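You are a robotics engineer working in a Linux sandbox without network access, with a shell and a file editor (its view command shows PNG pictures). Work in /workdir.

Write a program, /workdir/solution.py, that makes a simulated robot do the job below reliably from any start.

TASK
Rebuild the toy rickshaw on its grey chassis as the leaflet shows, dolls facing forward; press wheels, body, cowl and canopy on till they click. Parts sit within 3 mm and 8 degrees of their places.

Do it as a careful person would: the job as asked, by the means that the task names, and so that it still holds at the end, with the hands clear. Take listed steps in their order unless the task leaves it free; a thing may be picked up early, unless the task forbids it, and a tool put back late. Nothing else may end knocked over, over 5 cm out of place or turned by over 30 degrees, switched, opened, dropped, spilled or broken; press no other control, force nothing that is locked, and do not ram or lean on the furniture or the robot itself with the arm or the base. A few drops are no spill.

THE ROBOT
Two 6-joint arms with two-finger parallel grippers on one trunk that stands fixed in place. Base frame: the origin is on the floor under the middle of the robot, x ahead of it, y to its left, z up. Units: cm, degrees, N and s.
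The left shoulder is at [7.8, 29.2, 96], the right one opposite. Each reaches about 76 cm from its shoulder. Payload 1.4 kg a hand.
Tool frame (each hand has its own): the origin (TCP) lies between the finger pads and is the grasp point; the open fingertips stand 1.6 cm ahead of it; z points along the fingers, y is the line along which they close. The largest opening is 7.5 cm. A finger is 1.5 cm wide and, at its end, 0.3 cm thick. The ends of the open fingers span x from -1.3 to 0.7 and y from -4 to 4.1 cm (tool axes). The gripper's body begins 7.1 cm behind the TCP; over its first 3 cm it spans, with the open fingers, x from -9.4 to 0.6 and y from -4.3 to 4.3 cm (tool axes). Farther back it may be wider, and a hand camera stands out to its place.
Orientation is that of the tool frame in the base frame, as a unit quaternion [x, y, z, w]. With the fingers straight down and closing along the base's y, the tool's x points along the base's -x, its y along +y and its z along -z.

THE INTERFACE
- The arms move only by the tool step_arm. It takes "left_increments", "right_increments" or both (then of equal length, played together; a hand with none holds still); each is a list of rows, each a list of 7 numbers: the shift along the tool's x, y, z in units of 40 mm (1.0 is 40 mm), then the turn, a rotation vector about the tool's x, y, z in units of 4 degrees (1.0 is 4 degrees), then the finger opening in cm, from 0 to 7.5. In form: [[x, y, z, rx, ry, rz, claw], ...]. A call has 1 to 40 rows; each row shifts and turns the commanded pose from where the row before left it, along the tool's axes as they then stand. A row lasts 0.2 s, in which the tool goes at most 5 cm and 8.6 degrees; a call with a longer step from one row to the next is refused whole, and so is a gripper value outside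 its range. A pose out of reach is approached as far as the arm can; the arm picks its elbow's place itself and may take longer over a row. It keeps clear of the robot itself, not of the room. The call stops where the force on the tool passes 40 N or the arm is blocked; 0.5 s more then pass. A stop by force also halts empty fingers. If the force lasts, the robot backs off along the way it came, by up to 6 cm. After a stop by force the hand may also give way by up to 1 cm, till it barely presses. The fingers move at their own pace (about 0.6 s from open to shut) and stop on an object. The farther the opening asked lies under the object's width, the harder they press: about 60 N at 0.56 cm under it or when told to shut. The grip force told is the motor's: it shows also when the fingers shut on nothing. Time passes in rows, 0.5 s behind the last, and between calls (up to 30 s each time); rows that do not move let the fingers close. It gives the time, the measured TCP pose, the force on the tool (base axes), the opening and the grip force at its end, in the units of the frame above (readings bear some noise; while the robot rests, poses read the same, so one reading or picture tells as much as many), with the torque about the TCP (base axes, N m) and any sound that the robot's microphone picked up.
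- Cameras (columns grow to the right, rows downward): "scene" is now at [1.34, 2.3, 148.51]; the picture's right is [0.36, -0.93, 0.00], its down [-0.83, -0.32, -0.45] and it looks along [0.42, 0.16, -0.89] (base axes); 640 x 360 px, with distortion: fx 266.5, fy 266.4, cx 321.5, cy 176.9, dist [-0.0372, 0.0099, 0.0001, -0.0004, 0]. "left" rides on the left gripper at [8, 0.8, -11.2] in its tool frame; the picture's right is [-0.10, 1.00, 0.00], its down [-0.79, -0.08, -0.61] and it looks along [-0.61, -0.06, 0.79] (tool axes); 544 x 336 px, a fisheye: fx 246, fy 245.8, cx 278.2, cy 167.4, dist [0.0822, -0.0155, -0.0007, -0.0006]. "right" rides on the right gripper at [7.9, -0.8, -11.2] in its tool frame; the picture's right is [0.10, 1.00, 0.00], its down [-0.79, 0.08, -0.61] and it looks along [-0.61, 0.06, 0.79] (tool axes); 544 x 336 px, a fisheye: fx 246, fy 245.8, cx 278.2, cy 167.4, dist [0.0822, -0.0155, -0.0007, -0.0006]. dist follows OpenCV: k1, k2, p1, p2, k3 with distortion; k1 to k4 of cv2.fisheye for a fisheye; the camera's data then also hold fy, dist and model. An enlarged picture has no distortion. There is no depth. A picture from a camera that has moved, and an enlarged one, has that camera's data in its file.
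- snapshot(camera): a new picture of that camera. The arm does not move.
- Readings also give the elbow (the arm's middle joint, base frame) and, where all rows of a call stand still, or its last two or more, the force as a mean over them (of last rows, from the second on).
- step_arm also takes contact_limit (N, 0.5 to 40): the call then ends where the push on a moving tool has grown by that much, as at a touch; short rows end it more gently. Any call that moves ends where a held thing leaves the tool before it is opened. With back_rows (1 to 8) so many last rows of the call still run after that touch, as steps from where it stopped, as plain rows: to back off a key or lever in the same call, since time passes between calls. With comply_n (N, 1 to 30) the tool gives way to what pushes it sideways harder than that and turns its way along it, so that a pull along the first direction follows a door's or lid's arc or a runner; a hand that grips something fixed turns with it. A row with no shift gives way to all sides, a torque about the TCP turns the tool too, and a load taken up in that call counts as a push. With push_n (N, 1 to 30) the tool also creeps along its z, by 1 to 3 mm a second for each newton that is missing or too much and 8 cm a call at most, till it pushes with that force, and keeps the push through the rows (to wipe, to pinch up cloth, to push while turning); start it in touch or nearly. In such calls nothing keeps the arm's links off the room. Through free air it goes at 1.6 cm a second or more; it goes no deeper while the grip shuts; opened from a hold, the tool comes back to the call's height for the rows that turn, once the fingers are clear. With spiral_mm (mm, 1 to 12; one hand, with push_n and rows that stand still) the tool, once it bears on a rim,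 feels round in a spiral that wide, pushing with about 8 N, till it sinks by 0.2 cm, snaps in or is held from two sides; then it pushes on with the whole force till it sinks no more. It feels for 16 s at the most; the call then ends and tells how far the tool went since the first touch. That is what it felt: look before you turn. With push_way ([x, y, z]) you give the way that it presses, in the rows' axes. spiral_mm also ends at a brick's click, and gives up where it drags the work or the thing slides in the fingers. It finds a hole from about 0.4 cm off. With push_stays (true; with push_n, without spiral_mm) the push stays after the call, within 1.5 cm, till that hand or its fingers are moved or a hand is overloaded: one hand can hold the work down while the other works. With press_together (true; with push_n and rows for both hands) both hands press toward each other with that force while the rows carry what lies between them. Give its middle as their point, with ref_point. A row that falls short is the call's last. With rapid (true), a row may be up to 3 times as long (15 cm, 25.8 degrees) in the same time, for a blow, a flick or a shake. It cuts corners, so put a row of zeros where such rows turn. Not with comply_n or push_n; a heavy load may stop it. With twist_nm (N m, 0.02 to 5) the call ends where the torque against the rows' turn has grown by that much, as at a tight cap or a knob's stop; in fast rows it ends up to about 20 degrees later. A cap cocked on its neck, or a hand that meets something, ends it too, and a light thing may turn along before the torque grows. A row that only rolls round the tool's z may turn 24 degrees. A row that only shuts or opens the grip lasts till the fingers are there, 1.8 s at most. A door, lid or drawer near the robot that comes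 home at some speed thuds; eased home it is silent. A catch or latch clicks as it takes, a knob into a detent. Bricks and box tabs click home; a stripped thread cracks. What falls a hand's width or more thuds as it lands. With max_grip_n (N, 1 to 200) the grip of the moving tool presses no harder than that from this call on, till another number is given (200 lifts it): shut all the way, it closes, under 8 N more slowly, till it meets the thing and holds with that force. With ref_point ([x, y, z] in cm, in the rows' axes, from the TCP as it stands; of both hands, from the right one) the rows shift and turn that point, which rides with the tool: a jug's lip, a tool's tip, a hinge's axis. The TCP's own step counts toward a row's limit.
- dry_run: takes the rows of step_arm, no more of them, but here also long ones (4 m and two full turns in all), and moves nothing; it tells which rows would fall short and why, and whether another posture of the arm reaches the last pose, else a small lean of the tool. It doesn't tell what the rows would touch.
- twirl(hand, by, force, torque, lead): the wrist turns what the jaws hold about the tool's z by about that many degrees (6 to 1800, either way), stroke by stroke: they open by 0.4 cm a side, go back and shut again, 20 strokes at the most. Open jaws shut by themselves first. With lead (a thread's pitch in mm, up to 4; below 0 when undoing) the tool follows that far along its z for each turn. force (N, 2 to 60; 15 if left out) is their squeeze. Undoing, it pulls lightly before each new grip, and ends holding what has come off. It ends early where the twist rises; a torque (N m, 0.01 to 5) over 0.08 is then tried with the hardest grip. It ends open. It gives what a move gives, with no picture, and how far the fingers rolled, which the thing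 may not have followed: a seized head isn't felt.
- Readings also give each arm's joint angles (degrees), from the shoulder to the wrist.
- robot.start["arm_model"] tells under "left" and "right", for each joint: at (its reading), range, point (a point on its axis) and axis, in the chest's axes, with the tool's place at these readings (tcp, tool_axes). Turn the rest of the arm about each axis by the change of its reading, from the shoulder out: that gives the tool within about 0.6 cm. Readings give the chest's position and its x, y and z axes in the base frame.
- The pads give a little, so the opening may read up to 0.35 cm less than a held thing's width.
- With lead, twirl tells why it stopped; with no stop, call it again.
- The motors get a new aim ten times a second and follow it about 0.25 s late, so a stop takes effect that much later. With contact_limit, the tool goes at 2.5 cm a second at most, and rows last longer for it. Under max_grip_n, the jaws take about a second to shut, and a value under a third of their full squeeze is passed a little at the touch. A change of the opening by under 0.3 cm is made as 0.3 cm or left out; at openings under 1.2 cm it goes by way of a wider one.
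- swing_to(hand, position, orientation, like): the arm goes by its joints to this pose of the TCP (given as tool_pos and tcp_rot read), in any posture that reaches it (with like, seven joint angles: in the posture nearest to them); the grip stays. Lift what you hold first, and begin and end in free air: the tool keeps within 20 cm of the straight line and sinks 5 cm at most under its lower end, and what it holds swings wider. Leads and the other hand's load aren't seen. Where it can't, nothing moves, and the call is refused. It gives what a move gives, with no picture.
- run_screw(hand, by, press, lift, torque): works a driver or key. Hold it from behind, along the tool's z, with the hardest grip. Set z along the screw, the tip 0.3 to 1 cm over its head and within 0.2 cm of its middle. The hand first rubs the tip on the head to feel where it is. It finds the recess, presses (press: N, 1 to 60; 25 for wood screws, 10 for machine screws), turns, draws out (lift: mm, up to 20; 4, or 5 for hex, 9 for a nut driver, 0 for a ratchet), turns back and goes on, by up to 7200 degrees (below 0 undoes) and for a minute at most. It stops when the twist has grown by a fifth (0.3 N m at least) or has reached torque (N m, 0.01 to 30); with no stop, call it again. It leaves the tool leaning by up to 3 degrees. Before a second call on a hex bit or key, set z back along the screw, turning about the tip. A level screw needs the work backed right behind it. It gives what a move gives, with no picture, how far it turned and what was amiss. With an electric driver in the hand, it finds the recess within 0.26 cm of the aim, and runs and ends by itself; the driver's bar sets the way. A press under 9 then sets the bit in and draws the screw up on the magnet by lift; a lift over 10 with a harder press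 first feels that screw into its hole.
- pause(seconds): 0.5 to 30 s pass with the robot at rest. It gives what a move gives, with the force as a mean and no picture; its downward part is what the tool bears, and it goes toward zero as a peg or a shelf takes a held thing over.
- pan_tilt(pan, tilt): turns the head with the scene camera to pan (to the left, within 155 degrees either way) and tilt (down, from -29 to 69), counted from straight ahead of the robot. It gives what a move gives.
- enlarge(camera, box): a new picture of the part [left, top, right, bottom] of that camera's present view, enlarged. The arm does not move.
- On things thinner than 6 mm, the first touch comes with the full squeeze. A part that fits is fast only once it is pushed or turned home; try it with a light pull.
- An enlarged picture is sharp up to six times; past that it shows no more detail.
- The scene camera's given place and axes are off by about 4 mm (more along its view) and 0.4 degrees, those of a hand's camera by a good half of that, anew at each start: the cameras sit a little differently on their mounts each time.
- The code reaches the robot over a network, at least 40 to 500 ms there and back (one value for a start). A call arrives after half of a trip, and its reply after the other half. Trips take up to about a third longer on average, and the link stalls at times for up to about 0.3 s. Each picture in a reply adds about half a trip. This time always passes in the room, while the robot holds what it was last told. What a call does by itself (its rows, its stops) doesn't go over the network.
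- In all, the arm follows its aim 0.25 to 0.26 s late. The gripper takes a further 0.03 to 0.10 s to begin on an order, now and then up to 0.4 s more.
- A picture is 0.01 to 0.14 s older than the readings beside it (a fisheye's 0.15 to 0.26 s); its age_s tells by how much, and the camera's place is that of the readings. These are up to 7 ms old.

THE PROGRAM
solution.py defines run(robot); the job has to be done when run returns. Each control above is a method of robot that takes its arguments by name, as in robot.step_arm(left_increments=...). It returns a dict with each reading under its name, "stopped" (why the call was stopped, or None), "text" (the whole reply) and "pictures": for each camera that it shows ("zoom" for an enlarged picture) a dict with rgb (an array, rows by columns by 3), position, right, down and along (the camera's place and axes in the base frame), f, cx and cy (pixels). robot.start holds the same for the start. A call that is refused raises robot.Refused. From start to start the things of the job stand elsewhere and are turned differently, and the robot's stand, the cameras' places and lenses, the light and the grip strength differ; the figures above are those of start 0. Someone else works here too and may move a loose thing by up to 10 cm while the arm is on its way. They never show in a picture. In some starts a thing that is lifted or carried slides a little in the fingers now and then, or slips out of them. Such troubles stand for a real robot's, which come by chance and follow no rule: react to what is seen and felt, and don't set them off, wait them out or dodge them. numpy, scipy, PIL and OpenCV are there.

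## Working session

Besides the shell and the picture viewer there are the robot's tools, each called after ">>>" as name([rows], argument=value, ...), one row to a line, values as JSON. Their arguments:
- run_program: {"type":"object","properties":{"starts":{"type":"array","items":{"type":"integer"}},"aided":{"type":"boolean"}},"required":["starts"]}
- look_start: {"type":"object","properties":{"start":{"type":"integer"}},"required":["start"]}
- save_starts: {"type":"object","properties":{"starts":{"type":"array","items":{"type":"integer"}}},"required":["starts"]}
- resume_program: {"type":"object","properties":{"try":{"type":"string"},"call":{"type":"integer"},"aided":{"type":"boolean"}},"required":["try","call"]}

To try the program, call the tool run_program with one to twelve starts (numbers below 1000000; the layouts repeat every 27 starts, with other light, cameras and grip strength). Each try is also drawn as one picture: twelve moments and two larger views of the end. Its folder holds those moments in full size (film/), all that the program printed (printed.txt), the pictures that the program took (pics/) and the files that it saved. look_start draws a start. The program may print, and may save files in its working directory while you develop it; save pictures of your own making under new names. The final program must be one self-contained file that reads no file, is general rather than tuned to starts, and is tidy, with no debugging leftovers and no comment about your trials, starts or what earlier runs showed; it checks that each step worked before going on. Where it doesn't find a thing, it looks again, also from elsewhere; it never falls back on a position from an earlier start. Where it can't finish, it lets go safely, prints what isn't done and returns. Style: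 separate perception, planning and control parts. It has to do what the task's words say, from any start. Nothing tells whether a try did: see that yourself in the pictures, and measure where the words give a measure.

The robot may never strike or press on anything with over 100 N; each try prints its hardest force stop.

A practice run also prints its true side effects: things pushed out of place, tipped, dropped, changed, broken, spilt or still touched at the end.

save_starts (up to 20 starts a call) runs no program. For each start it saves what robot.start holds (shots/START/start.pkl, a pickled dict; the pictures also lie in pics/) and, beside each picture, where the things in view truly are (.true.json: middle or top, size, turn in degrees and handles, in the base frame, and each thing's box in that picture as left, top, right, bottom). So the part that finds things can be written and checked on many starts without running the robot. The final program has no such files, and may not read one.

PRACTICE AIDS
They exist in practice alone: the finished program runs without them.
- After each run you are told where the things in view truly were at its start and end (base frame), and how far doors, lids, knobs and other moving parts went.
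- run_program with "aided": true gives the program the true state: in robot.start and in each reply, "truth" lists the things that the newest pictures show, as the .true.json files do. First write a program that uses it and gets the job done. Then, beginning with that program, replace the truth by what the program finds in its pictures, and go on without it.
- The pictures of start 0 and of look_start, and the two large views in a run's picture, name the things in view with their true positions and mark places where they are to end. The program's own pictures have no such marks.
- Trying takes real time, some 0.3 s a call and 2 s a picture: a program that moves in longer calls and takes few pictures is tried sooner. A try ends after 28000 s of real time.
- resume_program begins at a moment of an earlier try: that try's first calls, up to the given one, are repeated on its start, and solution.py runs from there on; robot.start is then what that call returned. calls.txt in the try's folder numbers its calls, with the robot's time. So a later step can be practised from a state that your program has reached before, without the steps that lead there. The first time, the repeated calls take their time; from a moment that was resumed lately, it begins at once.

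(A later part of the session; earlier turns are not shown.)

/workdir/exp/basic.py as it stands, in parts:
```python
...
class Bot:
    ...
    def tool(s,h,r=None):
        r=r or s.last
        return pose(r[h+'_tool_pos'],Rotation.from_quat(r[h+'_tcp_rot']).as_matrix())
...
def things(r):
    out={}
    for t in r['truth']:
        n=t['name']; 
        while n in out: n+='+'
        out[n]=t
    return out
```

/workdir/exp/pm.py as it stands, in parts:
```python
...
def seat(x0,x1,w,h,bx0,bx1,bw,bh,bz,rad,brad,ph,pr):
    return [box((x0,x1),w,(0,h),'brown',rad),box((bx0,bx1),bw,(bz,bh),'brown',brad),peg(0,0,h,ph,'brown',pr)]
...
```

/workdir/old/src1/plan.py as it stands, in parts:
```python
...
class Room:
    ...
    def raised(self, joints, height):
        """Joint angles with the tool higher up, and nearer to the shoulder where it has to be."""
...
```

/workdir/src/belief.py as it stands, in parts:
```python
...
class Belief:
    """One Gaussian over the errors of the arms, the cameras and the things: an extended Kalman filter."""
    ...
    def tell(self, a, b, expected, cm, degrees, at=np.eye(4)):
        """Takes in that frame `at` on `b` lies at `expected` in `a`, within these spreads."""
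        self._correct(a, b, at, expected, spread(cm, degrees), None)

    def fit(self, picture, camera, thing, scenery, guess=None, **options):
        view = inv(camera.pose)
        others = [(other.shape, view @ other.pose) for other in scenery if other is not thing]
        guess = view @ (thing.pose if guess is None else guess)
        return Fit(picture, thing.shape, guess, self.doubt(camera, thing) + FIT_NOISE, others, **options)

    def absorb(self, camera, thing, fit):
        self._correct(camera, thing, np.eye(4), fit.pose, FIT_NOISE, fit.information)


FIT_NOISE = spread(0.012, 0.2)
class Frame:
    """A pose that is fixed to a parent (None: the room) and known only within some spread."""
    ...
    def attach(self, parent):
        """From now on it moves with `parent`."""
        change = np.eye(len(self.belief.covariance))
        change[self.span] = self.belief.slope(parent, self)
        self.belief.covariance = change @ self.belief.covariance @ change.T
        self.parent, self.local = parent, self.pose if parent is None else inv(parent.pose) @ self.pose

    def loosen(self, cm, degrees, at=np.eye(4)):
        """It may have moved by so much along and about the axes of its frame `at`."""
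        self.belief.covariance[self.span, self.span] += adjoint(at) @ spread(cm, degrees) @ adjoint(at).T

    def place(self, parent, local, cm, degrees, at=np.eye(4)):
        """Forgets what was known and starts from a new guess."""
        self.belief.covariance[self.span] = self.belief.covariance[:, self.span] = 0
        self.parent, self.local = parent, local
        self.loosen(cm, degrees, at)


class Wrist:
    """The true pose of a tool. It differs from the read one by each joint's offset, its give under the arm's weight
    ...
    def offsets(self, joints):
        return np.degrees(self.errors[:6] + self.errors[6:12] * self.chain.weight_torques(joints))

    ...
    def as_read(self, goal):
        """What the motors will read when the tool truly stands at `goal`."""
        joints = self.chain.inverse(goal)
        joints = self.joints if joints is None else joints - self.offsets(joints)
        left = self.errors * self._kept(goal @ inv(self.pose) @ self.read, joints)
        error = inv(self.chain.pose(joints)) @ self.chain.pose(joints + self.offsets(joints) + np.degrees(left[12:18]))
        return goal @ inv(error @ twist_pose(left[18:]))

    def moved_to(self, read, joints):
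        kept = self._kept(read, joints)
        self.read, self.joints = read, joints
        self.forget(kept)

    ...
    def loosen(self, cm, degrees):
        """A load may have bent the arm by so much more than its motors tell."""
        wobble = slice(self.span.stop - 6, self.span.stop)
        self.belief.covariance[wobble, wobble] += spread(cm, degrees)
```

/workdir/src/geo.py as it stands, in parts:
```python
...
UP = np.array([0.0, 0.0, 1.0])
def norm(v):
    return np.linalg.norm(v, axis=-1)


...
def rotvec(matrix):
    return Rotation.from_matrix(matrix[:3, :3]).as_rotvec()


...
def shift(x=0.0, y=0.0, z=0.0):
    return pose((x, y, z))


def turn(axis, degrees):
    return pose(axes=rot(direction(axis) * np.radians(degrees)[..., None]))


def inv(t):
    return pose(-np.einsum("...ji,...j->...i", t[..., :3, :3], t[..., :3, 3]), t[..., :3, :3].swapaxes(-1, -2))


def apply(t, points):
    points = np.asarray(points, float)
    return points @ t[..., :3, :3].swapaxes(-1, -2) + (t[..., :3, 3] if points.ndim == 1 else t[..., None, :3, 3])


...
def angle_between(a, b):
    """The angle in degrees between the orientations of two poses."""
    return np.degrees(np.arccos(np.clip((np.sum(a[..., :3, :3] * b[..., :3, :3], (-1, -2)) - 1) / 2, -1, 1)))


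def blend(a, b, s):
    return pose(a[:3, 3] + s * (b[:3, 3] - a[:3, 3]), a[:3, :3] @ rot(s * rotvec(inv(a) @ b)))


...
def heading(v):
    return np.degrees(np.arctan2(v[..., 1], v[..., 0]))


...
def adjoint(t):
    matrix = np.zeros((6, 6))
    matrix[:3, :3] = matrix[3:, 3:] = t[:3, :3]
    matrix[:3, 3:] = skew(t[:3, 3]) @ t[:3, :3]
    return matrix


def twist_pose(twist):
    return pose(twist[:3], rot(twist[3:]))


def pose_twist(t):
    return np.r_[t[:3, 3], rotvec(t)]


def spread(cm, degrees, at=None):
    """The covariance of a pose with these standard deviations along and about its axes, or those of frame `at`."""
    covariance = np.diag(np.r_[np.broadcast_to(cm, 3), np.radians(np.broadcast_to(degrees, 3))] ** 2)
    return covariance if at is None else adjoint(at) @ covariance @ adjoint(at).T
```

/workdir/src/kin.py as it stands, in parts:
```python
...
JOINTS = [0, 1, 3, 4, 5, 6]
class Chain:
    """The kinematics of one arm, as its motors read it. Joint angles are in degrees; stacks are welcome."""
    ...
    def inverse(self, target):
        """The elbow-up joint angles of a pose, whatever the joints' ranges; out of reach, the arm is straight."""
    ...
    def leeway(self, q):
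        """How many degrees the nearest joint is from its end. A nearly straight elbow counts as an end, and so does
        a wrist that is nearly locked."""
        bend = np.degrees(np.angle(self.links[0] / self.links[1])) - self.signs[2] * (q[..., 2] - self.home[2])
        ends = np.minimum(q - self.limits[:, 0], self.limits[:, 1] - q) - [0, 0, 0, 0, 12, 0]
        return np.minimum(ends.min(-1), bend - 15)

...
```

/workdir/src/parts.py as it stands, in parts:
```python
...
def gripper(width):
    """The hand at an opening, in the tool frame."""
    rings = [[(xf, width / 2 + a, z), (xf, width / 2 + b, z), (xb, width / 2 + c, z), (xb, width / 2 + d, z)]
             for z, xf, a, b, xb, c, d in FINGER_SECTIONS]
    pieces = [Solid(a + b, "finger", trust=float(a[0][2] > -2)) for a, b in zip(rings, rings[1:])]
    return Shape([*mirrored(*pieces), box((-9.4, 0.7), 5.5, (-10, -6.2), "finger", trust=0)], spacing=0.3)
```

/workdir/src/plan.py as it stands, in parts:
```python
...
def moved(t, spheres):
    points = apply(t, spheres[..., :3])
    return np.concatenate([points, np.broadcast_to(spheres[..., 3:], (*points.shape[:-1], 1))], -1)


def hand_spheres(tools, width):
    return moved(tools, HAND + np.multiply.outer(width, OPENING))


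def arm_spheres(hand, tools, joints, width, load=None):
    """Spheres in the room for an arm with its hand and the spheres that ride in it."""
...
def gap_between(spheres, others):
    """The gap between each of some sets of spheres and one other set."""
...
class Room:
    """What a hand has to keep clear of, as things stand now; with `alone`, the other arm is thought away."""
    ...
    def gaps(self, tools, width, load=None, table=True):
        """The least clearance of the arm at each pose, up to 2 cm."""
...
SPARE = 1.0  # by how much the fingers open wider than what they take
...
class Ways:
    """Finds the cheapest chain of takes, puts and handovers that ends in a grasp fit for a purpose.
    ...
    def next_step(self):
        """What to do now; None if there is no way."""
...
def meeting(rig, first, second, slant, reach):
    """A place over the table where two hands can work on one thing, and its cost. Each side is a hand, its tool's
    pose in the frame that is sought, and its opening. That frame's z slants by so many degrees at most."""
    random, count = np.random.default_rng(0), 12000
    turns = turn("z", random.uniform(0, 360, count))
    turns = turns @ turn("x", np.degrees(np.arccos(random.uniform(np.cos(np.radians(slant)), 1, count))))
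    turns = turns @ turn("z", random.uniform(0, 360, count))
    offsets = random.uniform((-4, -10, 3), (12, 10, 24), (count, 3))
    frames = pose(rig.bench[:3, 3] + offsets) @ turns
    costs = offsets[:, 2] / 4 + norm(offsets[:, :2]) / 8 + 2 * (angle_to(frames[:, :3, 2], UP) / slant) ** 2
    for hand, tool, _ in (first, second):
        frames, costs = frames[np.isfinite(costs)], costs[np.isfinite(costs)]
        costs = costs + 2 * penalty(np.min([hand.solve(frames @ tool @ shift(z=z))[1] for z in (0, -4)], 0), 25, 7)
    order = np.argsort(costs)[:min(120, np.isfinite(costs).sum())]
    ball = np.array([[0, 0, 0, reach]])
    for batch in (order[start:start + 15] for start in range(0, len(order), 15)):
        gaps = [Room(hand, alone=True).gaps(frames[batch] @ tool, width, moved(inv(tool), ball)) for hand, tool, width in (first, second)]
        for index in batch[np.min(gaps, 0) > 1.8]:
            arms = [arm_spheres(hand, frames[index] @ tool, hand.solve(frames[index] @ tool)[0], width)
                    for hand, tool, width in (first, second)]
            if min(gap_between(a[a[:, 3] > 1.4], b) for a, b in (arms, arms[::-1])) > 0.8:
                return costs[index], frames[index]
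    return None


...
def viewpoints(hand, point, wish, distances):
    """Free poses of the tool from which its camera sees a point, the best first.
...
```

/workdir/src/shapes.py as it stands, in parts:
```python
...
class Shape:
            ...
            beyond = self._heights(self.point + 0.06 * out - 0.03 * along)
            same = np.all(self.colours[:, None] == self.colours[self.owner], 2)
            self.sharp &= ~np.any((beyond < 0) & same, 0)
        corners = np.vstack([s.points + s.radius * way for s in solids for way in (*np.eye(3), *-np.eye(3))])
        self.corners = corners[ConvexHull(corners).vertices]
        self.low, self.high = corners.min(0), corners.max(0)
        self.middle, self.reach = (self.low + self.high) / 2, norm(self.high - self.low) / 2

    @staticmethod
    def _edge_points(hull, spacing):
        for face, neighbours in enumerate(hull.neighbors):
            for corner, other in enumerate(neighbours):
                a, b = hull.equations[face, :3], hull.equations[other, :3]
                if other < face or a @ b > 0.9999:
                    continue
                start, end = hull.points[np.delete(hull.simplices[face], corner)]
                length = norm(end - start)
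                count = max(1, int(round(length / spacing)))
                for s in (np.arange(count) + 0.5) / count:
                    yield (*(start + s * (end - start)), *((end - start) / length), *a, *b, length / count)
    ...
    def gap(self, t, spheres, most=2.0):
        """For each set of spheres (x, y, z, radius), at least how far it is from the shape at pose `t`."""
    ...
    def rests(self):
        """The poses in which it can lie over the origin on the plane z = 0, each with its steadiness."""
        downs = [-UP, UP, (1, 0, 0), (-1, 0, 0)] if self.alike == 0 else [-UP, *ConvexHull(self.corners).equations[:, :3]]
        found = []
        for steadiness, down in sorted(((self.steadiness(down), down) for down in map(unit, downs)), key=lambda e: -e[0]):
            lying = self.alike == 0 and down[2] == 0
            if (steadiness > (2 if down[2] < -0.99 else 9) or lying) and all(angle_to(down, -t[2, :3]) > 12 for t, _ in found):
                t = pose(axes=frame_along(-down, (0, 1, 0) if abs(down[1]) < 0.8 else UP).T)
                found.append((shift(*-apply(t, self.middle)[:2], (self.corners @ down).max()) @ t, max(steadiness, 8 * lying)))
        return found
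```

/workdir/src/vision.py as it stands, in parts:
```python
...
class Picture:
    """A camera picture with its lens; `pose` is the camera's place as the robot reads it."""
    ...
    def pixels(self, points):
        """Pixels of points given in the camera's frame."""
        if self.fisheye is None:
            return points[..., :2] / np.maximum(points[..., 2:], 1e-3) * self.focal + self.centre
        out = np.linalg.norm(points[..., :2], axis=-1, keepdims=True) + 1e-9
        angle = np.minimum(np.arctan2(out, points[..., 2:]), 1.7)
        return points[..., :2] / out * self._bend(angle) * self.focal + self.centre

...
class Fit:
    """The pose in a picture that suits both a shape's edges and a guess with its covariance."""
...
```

```bash
cd /workdir && sed -i 's/rig\.bench\[/rig.site[/' src/plan.py && sed -i 's/(2 if down\[2\] < -0.99 else 9)/2.5/' src/shapes.py && python - <<'E'
import re
p='/workdir/src/belief.py'; s=open(p).read()
s=s.replace('''    def loosen(self, cm, degrees, at=np.eye(4)):
        """It may have moved by so much along and about the axes of its frame `at`."""
        self.belief.covariance[self.span, self.span] += adjoint(at) @ spread(cm, degrees) @ adjoint(at).T

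    def place(self, parent, local, cm, degrees, at=np.eye(4)):
        """Forgets what was known and starts from a new guess."""
        self.belief.covariance[self.span] = self.belief.covariance[:, self.span] = 0
        self.parent, self.local = parent, local
        self.loosen(cm, degrees, at)
''','''    def loosen(self, covariance):
        """It may have moved by so much."""
        self.belief.covariance[self.span, self.span] += covariance

    def place(self, parent, local, covariance):
        """Forgets what was known and starts from a new guess."""
        self.belief.covariance[self.span] = self.belief.covariance[:, self.span] = 0
        self.parent, self.local = parent, local
        self.loosen(covariance)
''')
s=s.replace('''        joints = self.chain.inverse(goal)
        joints = self.joints if joints is None else joints - self.offsets(joints)
''','''        joints = self.chain.inverse(goal)
        joints = joints - self.offsets(joints)
''')
s=s.replace('''    def fit(self, picture, camera, thing, scenery, guess=None, **options):
        view = inv(camera.pose)
        others = [(other.shape, view @ other.pose) for other in scenery if other is not thing]
        guess = view @ (thing.pose if guess is None else guess)
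        return Fit(picture, thing.shape, guess, self.doubt(camera, thing) + FIT_NOISE, others, **options)

''','')
open(p,'w').write(s)
p='/workdir/src/vision.py'; s=open(p).read()
s=s.replace('''    @staticmethod
    def _slopes(outline):
        return np.hstack([outline.local_normal, np.cross(outline.local_point, outline.local_normal)])
''','''    def _slopes(self, outline):
        turning = np.cross(outline.local_point, outline.local_normal) * [1, 1, self.shape.alike > 0]
        return np.hstack([outline.local_normal, turning])
''')
open(p,'w').write(s)
E
cat > src/rig.py <<'E'
import numpy as np
from geo import *
from kin import *
from belief import *
from parts import *
from plan import moved


class Trouble(Exception):
    """A step did not go as it should."""


class Thing(Frame):
    """Something with a shape that lies on the table, sits on another thing or is in a hand."""

    def __init__(self, rig, name, shape):
        super().__init__(rig.belief, None, np.eye(4), 0, 0)
        self.rig, self.name, self.shape = rig, name, shape
        self.found, self.failures = False, []
        rig.things.append(self)

    @property
    def middle(self):
        return apply(self.pose, self.shape.middle)

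    @property
    def holder(self):
        """The hand that carries it, if any."""
        if isinstance(self.parent, Thing):
            return self.parent.holder
        return next((hand for hand in self.rig.hands if hand.tool is self.parent), None)

    @property
    def members(self):
        """The thing and all that sits on it."""
        return [self, *(m for thing in self.rig.things if thing.parent is self and thing.found for m in thing.members)]

    @property
    def support(self):
        return apply(self.pose, self.shape.corners)[:, 2].min()

    def upright_frame(self):
        """A frame at its middle with the room's axes, in its own frame."""
        return inv(self.pose) @ pose(self.middle)

    def free_spin(self):
        """The turn of a round thing about its axis that lines its x-z plane up with how it lies or is held."""
        if self.shape.alike or not (self.holder or abs(self.pose[2, 2]) < 0.7):
            return np.eye(4)
        return turn("z", heading(self.local[1]) - 90 if self.holder else heading(self.pose[2]))

    def misses(self, hand, grasps):
        """What it costs that grasps like these have failed before."""
        return sum((4.0 * (who is hand) * ((angle_between(grasps, failed) < 20) & (norm((grasps - failed)[:, :3, 3]) < 1.2))
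                    for who, failed in self.failures), np.zeros(len(grasps)))


class Hand:
    """One arm with its gripper and camera. Poses given to it are true poses, as far as the belief knows them."""

    def __init__(self, rig, side):
        self.rig, self.side, start = rig, side, rig.reply
        self.chain, self.lens = Chain(start, side), Picture(start["pictures"][side])
        self.tool = Wrist(rig.belief, self.chain, *self.reading())
        self.camera = Frame(rig.belief, self.tool, inv(self.tool.read) @ self.lens.pose, 0.25, 0.3)
        self.aim, self.claw, self.gripped = self.tool.read, min(7.5, self.width), 0.0
        self.tool.shape = gripper(round(self.width, 2))

    def reading(self):
        reply = self.rig.reply
        read = pose(reply[self.side + "_tool_pos"], Rotation.from_quat(reply[self.side + "_tcp_rot"]).as_matrix())
        return read, np.array(reply[self.side + "_joint angles"])[JOINTS]

    @property
    def width(self):
        return self.rig.reply[self.side + "_width"]

    @property
    def force(self):
        return np.array(self.rig.reply[self.side + "_contact_force"])

    @property
    def joints(self):
        """The true joint angles."""
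        return self.tool.true_joints

    @property
    def load(self):
        return next((thing for thing in self.rig.things if thing.parent is self.tool), None)

    def load_spheres(self):
        if self.load is None:
            return None
        return np.vstack([moved(inv(self.tool.pose) @ member.pose, member.shape.skin) for member in self.load.members])

    def solve(self, goal):
        """The true joint angles of a pose, and how far the motors are from their ends there."""
        joints = self.chain.inverse(goal)
        return joints, self.chain.leeway(joints - np.degrees(self.tool.errors[:6]))

    def steps(self, poses, cm=4.0, degrees=8.0):
        """Steps that lead through poses by no more than so much each."""
        way = [self.tool.read, *map(self.tool.as_read, poses)]
        marks = np.cumsum([0] + [max(norm((b - a)[:3, 3]) / cm, angle_between(a, b) / degrees, 1e-6)
                                 for a, b in zip(way, way[1:])])
        stops = np.interp(np.linspace(0, marks[-1], int(np.ceil(marks[-1])) + 1), marks, np.arange(len(way)))
        legs = np.minimum(stops.astype(int), len(way) - 2)
        way = [blend(way[leg], way[leg + 1], stop - leg) for leg, stop in zip(legs, stops)]
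        return [inv(a) @ b for a, b in zip(way, way[1:])]

    def steps_to_aim(self, aim, cm=1.0):
        """Steps that bring the commanded pose to `aim`, wherever the tool is."""
        count = int(max(norm((aim - self.aim)[:3, 3]) / cm, angle_between(aim, self.aim) / 6)) + 1
        way = [blend(self.aim, aim, s) for s in np.linspace(0, 1, count + 1)]
        return [inv(a) @ b for a, b in zip(way, way[1:])]

    def move(self, *poses, cm=4.0, degrees=8.0, still=0, **options):
        return self.rig.drive({self: self.steps(poses, cm, degrees)}, still, **options)

    def miss(self, goal):
        return norm((goal - self.tool.pose)[:3, 3]) + angle_between(goal, self.tool.pose) / 40

    def settle(self, goal, within=0.07, tries=3):
        """Creeps up to a pose till the readings say that the tool is there."""
        for _ in range(tries):
            if self.miss(goal) > within:
                self.move(goal, cm=1.5, degrees=4)

    def grip(self, width):
        self.claw = min(width, 7.5)
        self.rig.drive({self: []}, 1)

    def picture(self, point=None, radius=None):
        """The whole view, or an enlarged picture of what lies within `radius` of a point."""
        if point is None:
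            return Picture(self.rig.call("snapshot", camera=self.side)["pictures"][self.side])
        local = apply(inv(self.camera.pose), point)
        half = np.clip(1.05 * self.lens.focal[0] * np.arctan(radius / norm(local)), 45, 167)
        middle = np.clip(self.lens.pixels(local), half, self.lens.size - half)
        box = [int(v) for v in (*(middle - half), *(middle + half))]
        return Picture(self.rig.call("enlarge", camera=self.side, box=box)["pictures"]["zoom"])


class Rig:
    """The robot, and what is believed about it and the things."""

    def __init__(self, robot):
        self.robot, self.reply, self.belief, self.things = robot, robot.start, Belief(), []
        self.hands = [Hand(self, side) for side in ("left", "right")]
        self.table = Frame(self.belief, None, shift(z=USUAL_TABLE_HEIGHT), (0, 0, 1.5), 0)
        self.site, self.clicks = None, 0

    def other(self, hand):
        return self.hands[hand is self.hands[0]]

    @property
    def level(self):
        return self.table.pose[2, 3]

    @property
    def scenery(self):
        return [*(thing for thing in self.things if thing.found), *(hand.tool for hand in self.hands)]

    def call(self, control, **arguments):
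        reply = getattr(self.robot, control)(**arguments)
        self.reply = {**self.reply, **reply}
        self.clicks += any(sound in str(reply.get("heard")) for sound in ("snap", "click"))
        for hand in self.hands:
            hand.tool.moved_to(*hand.reading())
            hand.tool.shape = gripper(round(hand.width, 2))
        return reply

    def drive(self, moves, still=0, **options):
        """Plays the steps of one hand or of both together, then some still rows. Tells why it stopped, if it did."""
        count, stopped = max(map(len, moves.values())) + still, None
        moves = {hand: [*steps, *[np.eye(4)] * (count - len(steps))] for hand, steps in moves.items()}
        for start in range(0, count, 40):
            rows = {hand.side + "_increments": [[*map(float, step[:3, 3] / 4), *map(float, np.degrees(rotvec(step)) / 4),
                                                 float(hand.claw)] for step in steps[start:start + 40]]
                    for hand, steps in moves.items()}
            stopped = self.call("step_arm", **rows, **options)["stopped"]
            for hand, steps in moves.items():
                hand.aim = hand.tool.read if stopped else functools.reduce(np.matmul, steps[start:start + 40], hand.aim)
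            self._mind_loads(moves, stopped)
            if stopped:
                break
        return stopped

    def _mind_loads(self, moving, stopped):
        """Notes what has slipped out of a hand."""
        for hand in self.hands:
            thing = hand.load
            left = hand in moving and len(moving) == 1 and "left the tool" in str(stopped)
            if thing and hand.claw == 0 and (left or hand.width < max(hand.gripped - 0.9, hand.gripped / 2)):
                thing.attach(self.table)
                thing.found = False
                raise Trouble(f"the {thing.name} slipped out of the {hand.side} hand")


USUAL_TABLE_HEIGHT = 74.0
E
cat > src/eyes.py <<'E'
import numpy as np
from geo import *
from rig import *
from plan import *


class Eyes:
    """Measures things in the hands' pictures and tells the belief."""

    def __init__(self, rig):
        self.rig = rig

    def fit(self, picture, hand, thing, extra=0, guess=None):
        view = inv(hand.camera.pose)
        others = [(other.shape, view @ other.pose) for other in self.rig.scenery if other is not thing]
        doubt = self.rig.belief.doubt(hand.camera, thing) + FIT_NOISE + extra
        return Fit(picture, thing.shape, view @ (thing.pose if guess is None else guess), doubt, others)

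    def take_in(self, picture, hand, thing):
        """Fits a thing where it is believed to be, or else a little beside that. Tells whether it was seen."""
        fit, extra = self.fit(picture, hand, thing), None
        if fit.agreement < 0.8 and fit.extent > 1.5:
            for cm, degrees in ((0.1, 2), (0.25, 4), (0.6, 8)):
                wider = spread(cm, degrees, pose(thing.shape.middle))
                second = self.fit(picture, hand, thing, wider)
                if second.agreement > max(fit.agreement + 0.08, 0.6):
                    fit, extra = second, wider
        if fit.agreement < 0.5 or fit.extent < 1.5:
            return False
        if extra is not None:
            thing.loosen(extra)
        self.rig.belief.absorb(hand.camera, thing, fit)
        return True

    def measure(self, hand, things, point=None, radius=None):
        """Takes an enlarged picture about the first thing, or a point, and tells which things were seen in it."""
        point = things[0].middle if point is None else point
        picture = hand.picture(point, radius or things[0].shape.reach + 1.5)
        return [self.take_in(picture, hand, thing) for thing in things]

    def know_fingers(self, hand):
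        """Finds how the camera sits on the hand."""
        picture = hand.picture(apply(hand.tool.pose, (0, 0, -0.5)), 6.5)
        fit = self.fit(picture, hand, hand.tool)
        if fit.agreement > 0.6:
            self.rig.belief.absorb(hand.camera, hand.tool, fit)
        return fit.agreement > 0.6
E
cat > src/steps.py <<'E'
from collections import namedtuple
import numpy as np
from geo import *
from rig import *
from plan import *
from eyes import *


class Seat(namedtuple("Seat", "carrier local depths clicks")):
    """A part's place on another thing. It goes in along its own -z and first touches at the given depths before home."""

    @property
    def pose(self):
        return self.carrier.pose @ self.local


class Worker:
    """What the hands can do with a thing."""

    def __init__(self, rig, eyes):
        self.rig, self.eyes = rig, eyes

    def go(self, hand, goal, still=0, ignore=()):
        """Moves a hand through the room; the other one makes way if it has to."""
        width = max(hand.width, hand.claw)
        room = Room(hand, ignore)
        hindered = Room(hand, ignore, alone=True).gaps(goal, width, room.load) > room.gaps(goal, width, room.load) + 1.2
        route = None if hindered and not ignore else room.route(goal, width)
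        if route is None and not ignore:
            self.make_way(self.rig.other(hand), arm_spheres(hand, goal, hand.solve(goal)[0], width, room.load))
            route = Room(hand).route(goal, width)
        if route is None:
            raise Trouble(f"the {hand.side} hand has no free way")
        if hand.move(*route, cm=3 if hand.load else 4, still=still):
            raise Trouble(f"the {hand.side} hand was stopped on its way")

    def make_way(self, hand, spheres):
        outward = np.sign(hand.chain.base[1]) * hand.chain.signs[0]
        room = Room(hand)
        goals = [hand.chain.pose(room.raised(hand.joints + [outward * swing, 0, 0, 0, 0, 0], height))
                 for swing in (15, 30, 45) for height in (1, 6, 14)]
        for goal in [*(goals if hand.load else []), self.parking(hand), *goals]:
            own = arm_spheres(hand, goal, hand.solve(goal)[0], hand.width, room.load)
            if gap_between(own, spheres) > 4 and room.gaps(goal, hand.width, room.load) > 1.5:
                route = room.route(goal, hand.width)
                if route:
                    hand.move(*route)
                    return

    def parking(self, hand):
        x, y, _ = hand.chain.base
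        return shift(x + 20, y + 5 * np.sign(y), self.rig.level + 24) @ turn("y", 180)

    def view(self, hand, point, wish, distances=(15, 19, 24)):
        """Brings a hand's camera to where it sees a point; tells whether it could."""
        room = Room(hand)
        for goal, _ in zip(viewpoints(hand, point, wish, distances), range(8)):
            route = room.route(goal, hand.width)
            if route:
                return not hand.move(*route, still=2)
        return False

    def back_off(self, hand, distance=3.5):
        hand.move(hand.tool.pose @ shift(z=-distance), cm=1.5, still=1)

    def hover(self, thing, step):
        """The grasp, drawn back till the fingers are well clear of the thing."""
        backs = step.grasp @ pose(np.outer(-np.arange(3, 8.0), UP))
        clear = thing.shape.gap(np.eye(4), hand_spheres(backs, step.hand.claw)) > 1.2
        return backs[np.argmax(clear) if clear.any() else -1]

    def neighbours(self, thing, within):
        return [other for other in self.rig.things if other.found and other is not thing and not other.holder
                and other.shape.reach < 10 and norm(other.middle - thing.middle) < within]

    def take(self, thing, step):
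        hand = step.hand
        thing.failures.append((hand, step.grasp))
        hand.claw = min(7.5, step.width + 2.4)
        self.go(hand, thing.pose @ self.hover(thing, step), still=2)
        radius = max(thing.shape.reach + 1.5, 5)
        if not self.eyes.measure(hand, [thing, *self.neighbours(thing, radius + 1)], radius=radius)[0]:
            thing.failures.pop()
            thing.found = False
            raise Trouble(f"the {thing.name} is not where it was")
        goal = thing.pose @ step.grasp
        if hand.solve(goal)[1] < 1 or Room(hand, thing.members).gaps(goal, step.width + SPARE, table=False) < -0.05:
            return
        self.close_in(thing, step)
        thing.attach(hand.tool)
        thing.loosen(spread((0.08, 0.12, 0.05), 2, step.grasp))
        self.know_pinch(thing, step)
        thing.failures.pop()
        hand.move(shift(z=2.5) @ hand.tool.pose, cm=1.2, still=1)
        self.check_hold(thing)

    def close_in(self, thing, step):
        """From hovering to a grip that has the width of the pinch."""
        hand = step.hand
        hand.claw = min(7.5, step.width + SPARE)
        hand.move(thing.pose @ step.grasp @ shift(z=-2), cm=2, still=2, contact_limit=10)
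        self.eyes.measure(hand, [thing])
        goal, free = thing.pose @ step.grasp, hand.force
        stopped = hand.move(goal, cm=1, contact_limit=8)
        if not stopped and norm(hand.force - free) < 4:
            hand.settle(goal, 0.09, 2)
        if hand.miss(goal) < 0.3:
            hand.grip(0)
            hand.gripped = hand.width
            if abs(hand.width + 0.09 - step.width) < 0.22:
                return
            hand.grip(step.width + SPARE + 0.3)
        self.back_off(hand, 4.5)
        thing.loosen(spread(0.4, 6, pose(thing.shape.middle)))
        raise Trouble(f"the {thing.name} was not gripped as planned")

    def know_pinch(self, thing, step):
        """The pads have centred the thing between them and turned it square."""
        now = inv(thing.local)
        miss = pose_twist(inv(step.grasp) @ now)
        square = step.grasp @ twist_pose(miss * [1, 0, 1, 0, 1, 0])
        self.rig.belief.tell(step.hand.tool, thing, np.eye(4), (1, 0.04, 1), (1.0, 20, 1.5 if thing.shape.alike else 20), square)

    def check_hold(self, thing):
        if not self.eyes.measure(thing.holder, [thing])[0]:
            thing.loosen(spread((0.3, 0.05, 0.3), (1, 8, 1), inv(thing.local)))

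    def put(self, thing, step):
        hand = step.hand
        self.go(hand, shift(z=2.5) @ step.place @ inv(thing.local), still=2)
        self.may_have_slid(thing)
        self.check_hold(thing)
        goal = step.place @ inv(thing.local)
        hand.move(shift(z=0.4) @ goal, cm=1.5, contact_limit=8)
        free = hand.force
        for _ in range(6):
            aim = hand.aim
            self.rig.drive({hand: hand.steps_to_aim(shift(z=-0.15) @ aim)})
            if (hand.force - free)[2] > 2:
                break
        self.release(thing, self.rig.table, aim)
        thing.loosen(spread((0.1, 0.1, 0.03), 2, thing.upright_frame()))
        if not self.eyes.measure(hand, [thing])[0]:
            thing.found = False

    def may_have_slid(self, thing):
        thing.loosen(spread((0.06, 0.01, 0.06), (0.2, 1.5, 0.2), inv(thing.local)))

    def release(self, thing, onto, aim):
        hand = thing.holder
        self.rig.drive({hand: hand.steps_to_aim(aim)})
        thing.attach(onto)
        hand.grip(hand.width + 0.09 + 0.8)
        self.back_off(hand)

    def hand_over(self, thing, step):
        giver, taker = thing.holder, step.hand
        self.go(giver, step.place @ inv(thing.local), still=1)
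        self.may_have_slid(thing)
        self.check_hold(thing)
        taker.claw = min(7.5, step.width + 2.0)
        thing.failures.append((taker, step.grasp))
        self.go(taker, thing.pose @ self.hover(thing, step), still=2, ignore=[None])
        for hand in (taker, giver):
            self.eyes.measure(hand, [thing, self.rig.other(hand).tool], radius=thing.shape.reach + 3)
        self.close_in(thing, step)
        thing.failures.pop()
        thing.attach(taker.tool)
        giver.grip(giver.width + 0.09 + 0.7)
        self.back_off(giver, 4.5)
        thing.loosen(spread(0.1, 2.5, step.grasp))
        self.check_hold(thing)

    def bring(self, thing, purpose, spots):
        """Gets a thing into a hand, held as a purpose needs it."""
        for _ in range(10):
            if not thing.found:
                raise Trouble(f"the {thing.name} is not where it was put")
            hands = [hand for hand in self.rig.hands if hand.load in (None, thing)]
            step = Ways(self.rig, thing, purpose, hands, spots).next_step()
            if step is None:
                break
            if step.kind == "keep":
                return step.hand
            {"take": self.take, "put": self.put, "pass": self.hand_over}[step.kind](thing, step)
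        return None

    def insert(self, thing, seat, nudge=(0, 0)):
        """From hovering over its seat, lines a thing up by both cameras and pushes it home."""
        hand, rig = thing.holder, self.rig

        def goal(height):
            return seat.pose @ shift(*nudge, height) @ inv(thing.local)

        def look(hands):
            point = apply(seat.pose, thing.shape.middle * [1, 1, 0.5] + 0.5 * UP)
            for who in hands:
                self.eyes.measure(who, [thing, *self.carriers(seat)], point, max(thing.shape.reach + 1.5, 5))

        self.may_have_slid(thing)
        look([hand, rig.other(hand)])
        for depth in seat.depths:
            hand.move(goal(depth + 0.35), cm=1, still=2, contact_limit=8)
            look([hand, rig.other(hand)])
            hand.settle(goal(depth + 0.15), 0.05, 4)
        return self.push_home(thing, seat)

    @staticmethod
    def carriers(seat):
        carrier = seat.carrier
        return [carrier.parent, carrier] if isinstance(carrier.parent, Thing) else [carrier]

    def push_home(self, thing, seat):
        """Pushes along the seat's axis in small steps. A hand that holds the carrier keeps it in its place."""
        hand, holder, rig = thing.holder, seat.carrier.holder, self.rig
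        axis, free, clicks = seat.pose[:3, 2], hand.force, rig.clicks
        hands = [hand, holder] if holder else [hand]
        slack = {who: inv(who.tool.read) @ who.aim for who in hands}
        anchor, home = holder and holder.tool.pose, False
        for _ in range(40):
            moves = {hand: hand.steps_to_aim(pose(-0.2 * axis) @ hand.aim)}
            if holder:
                moves[holder] = holder.steps([anchor], 1.5, 4)
            stopped = rig.drive(moves)
            push, height = (hand.force - free) @ axis, (inv(seat.pose) @ thing.pose)[2, 3]
            deep = height < 0.5 * seat.depths[-1]
            home = rig.clicks > clicks if seat.clicks else deep and push > 3
            if home or stopped or push > (33 if deep else 7):
                break
        return home, {who: who.tool.read @ slack[who] for who in hands}
E
sed -i 's/_raised/raised/g' src/plan.py
```

```text
(no output)
```

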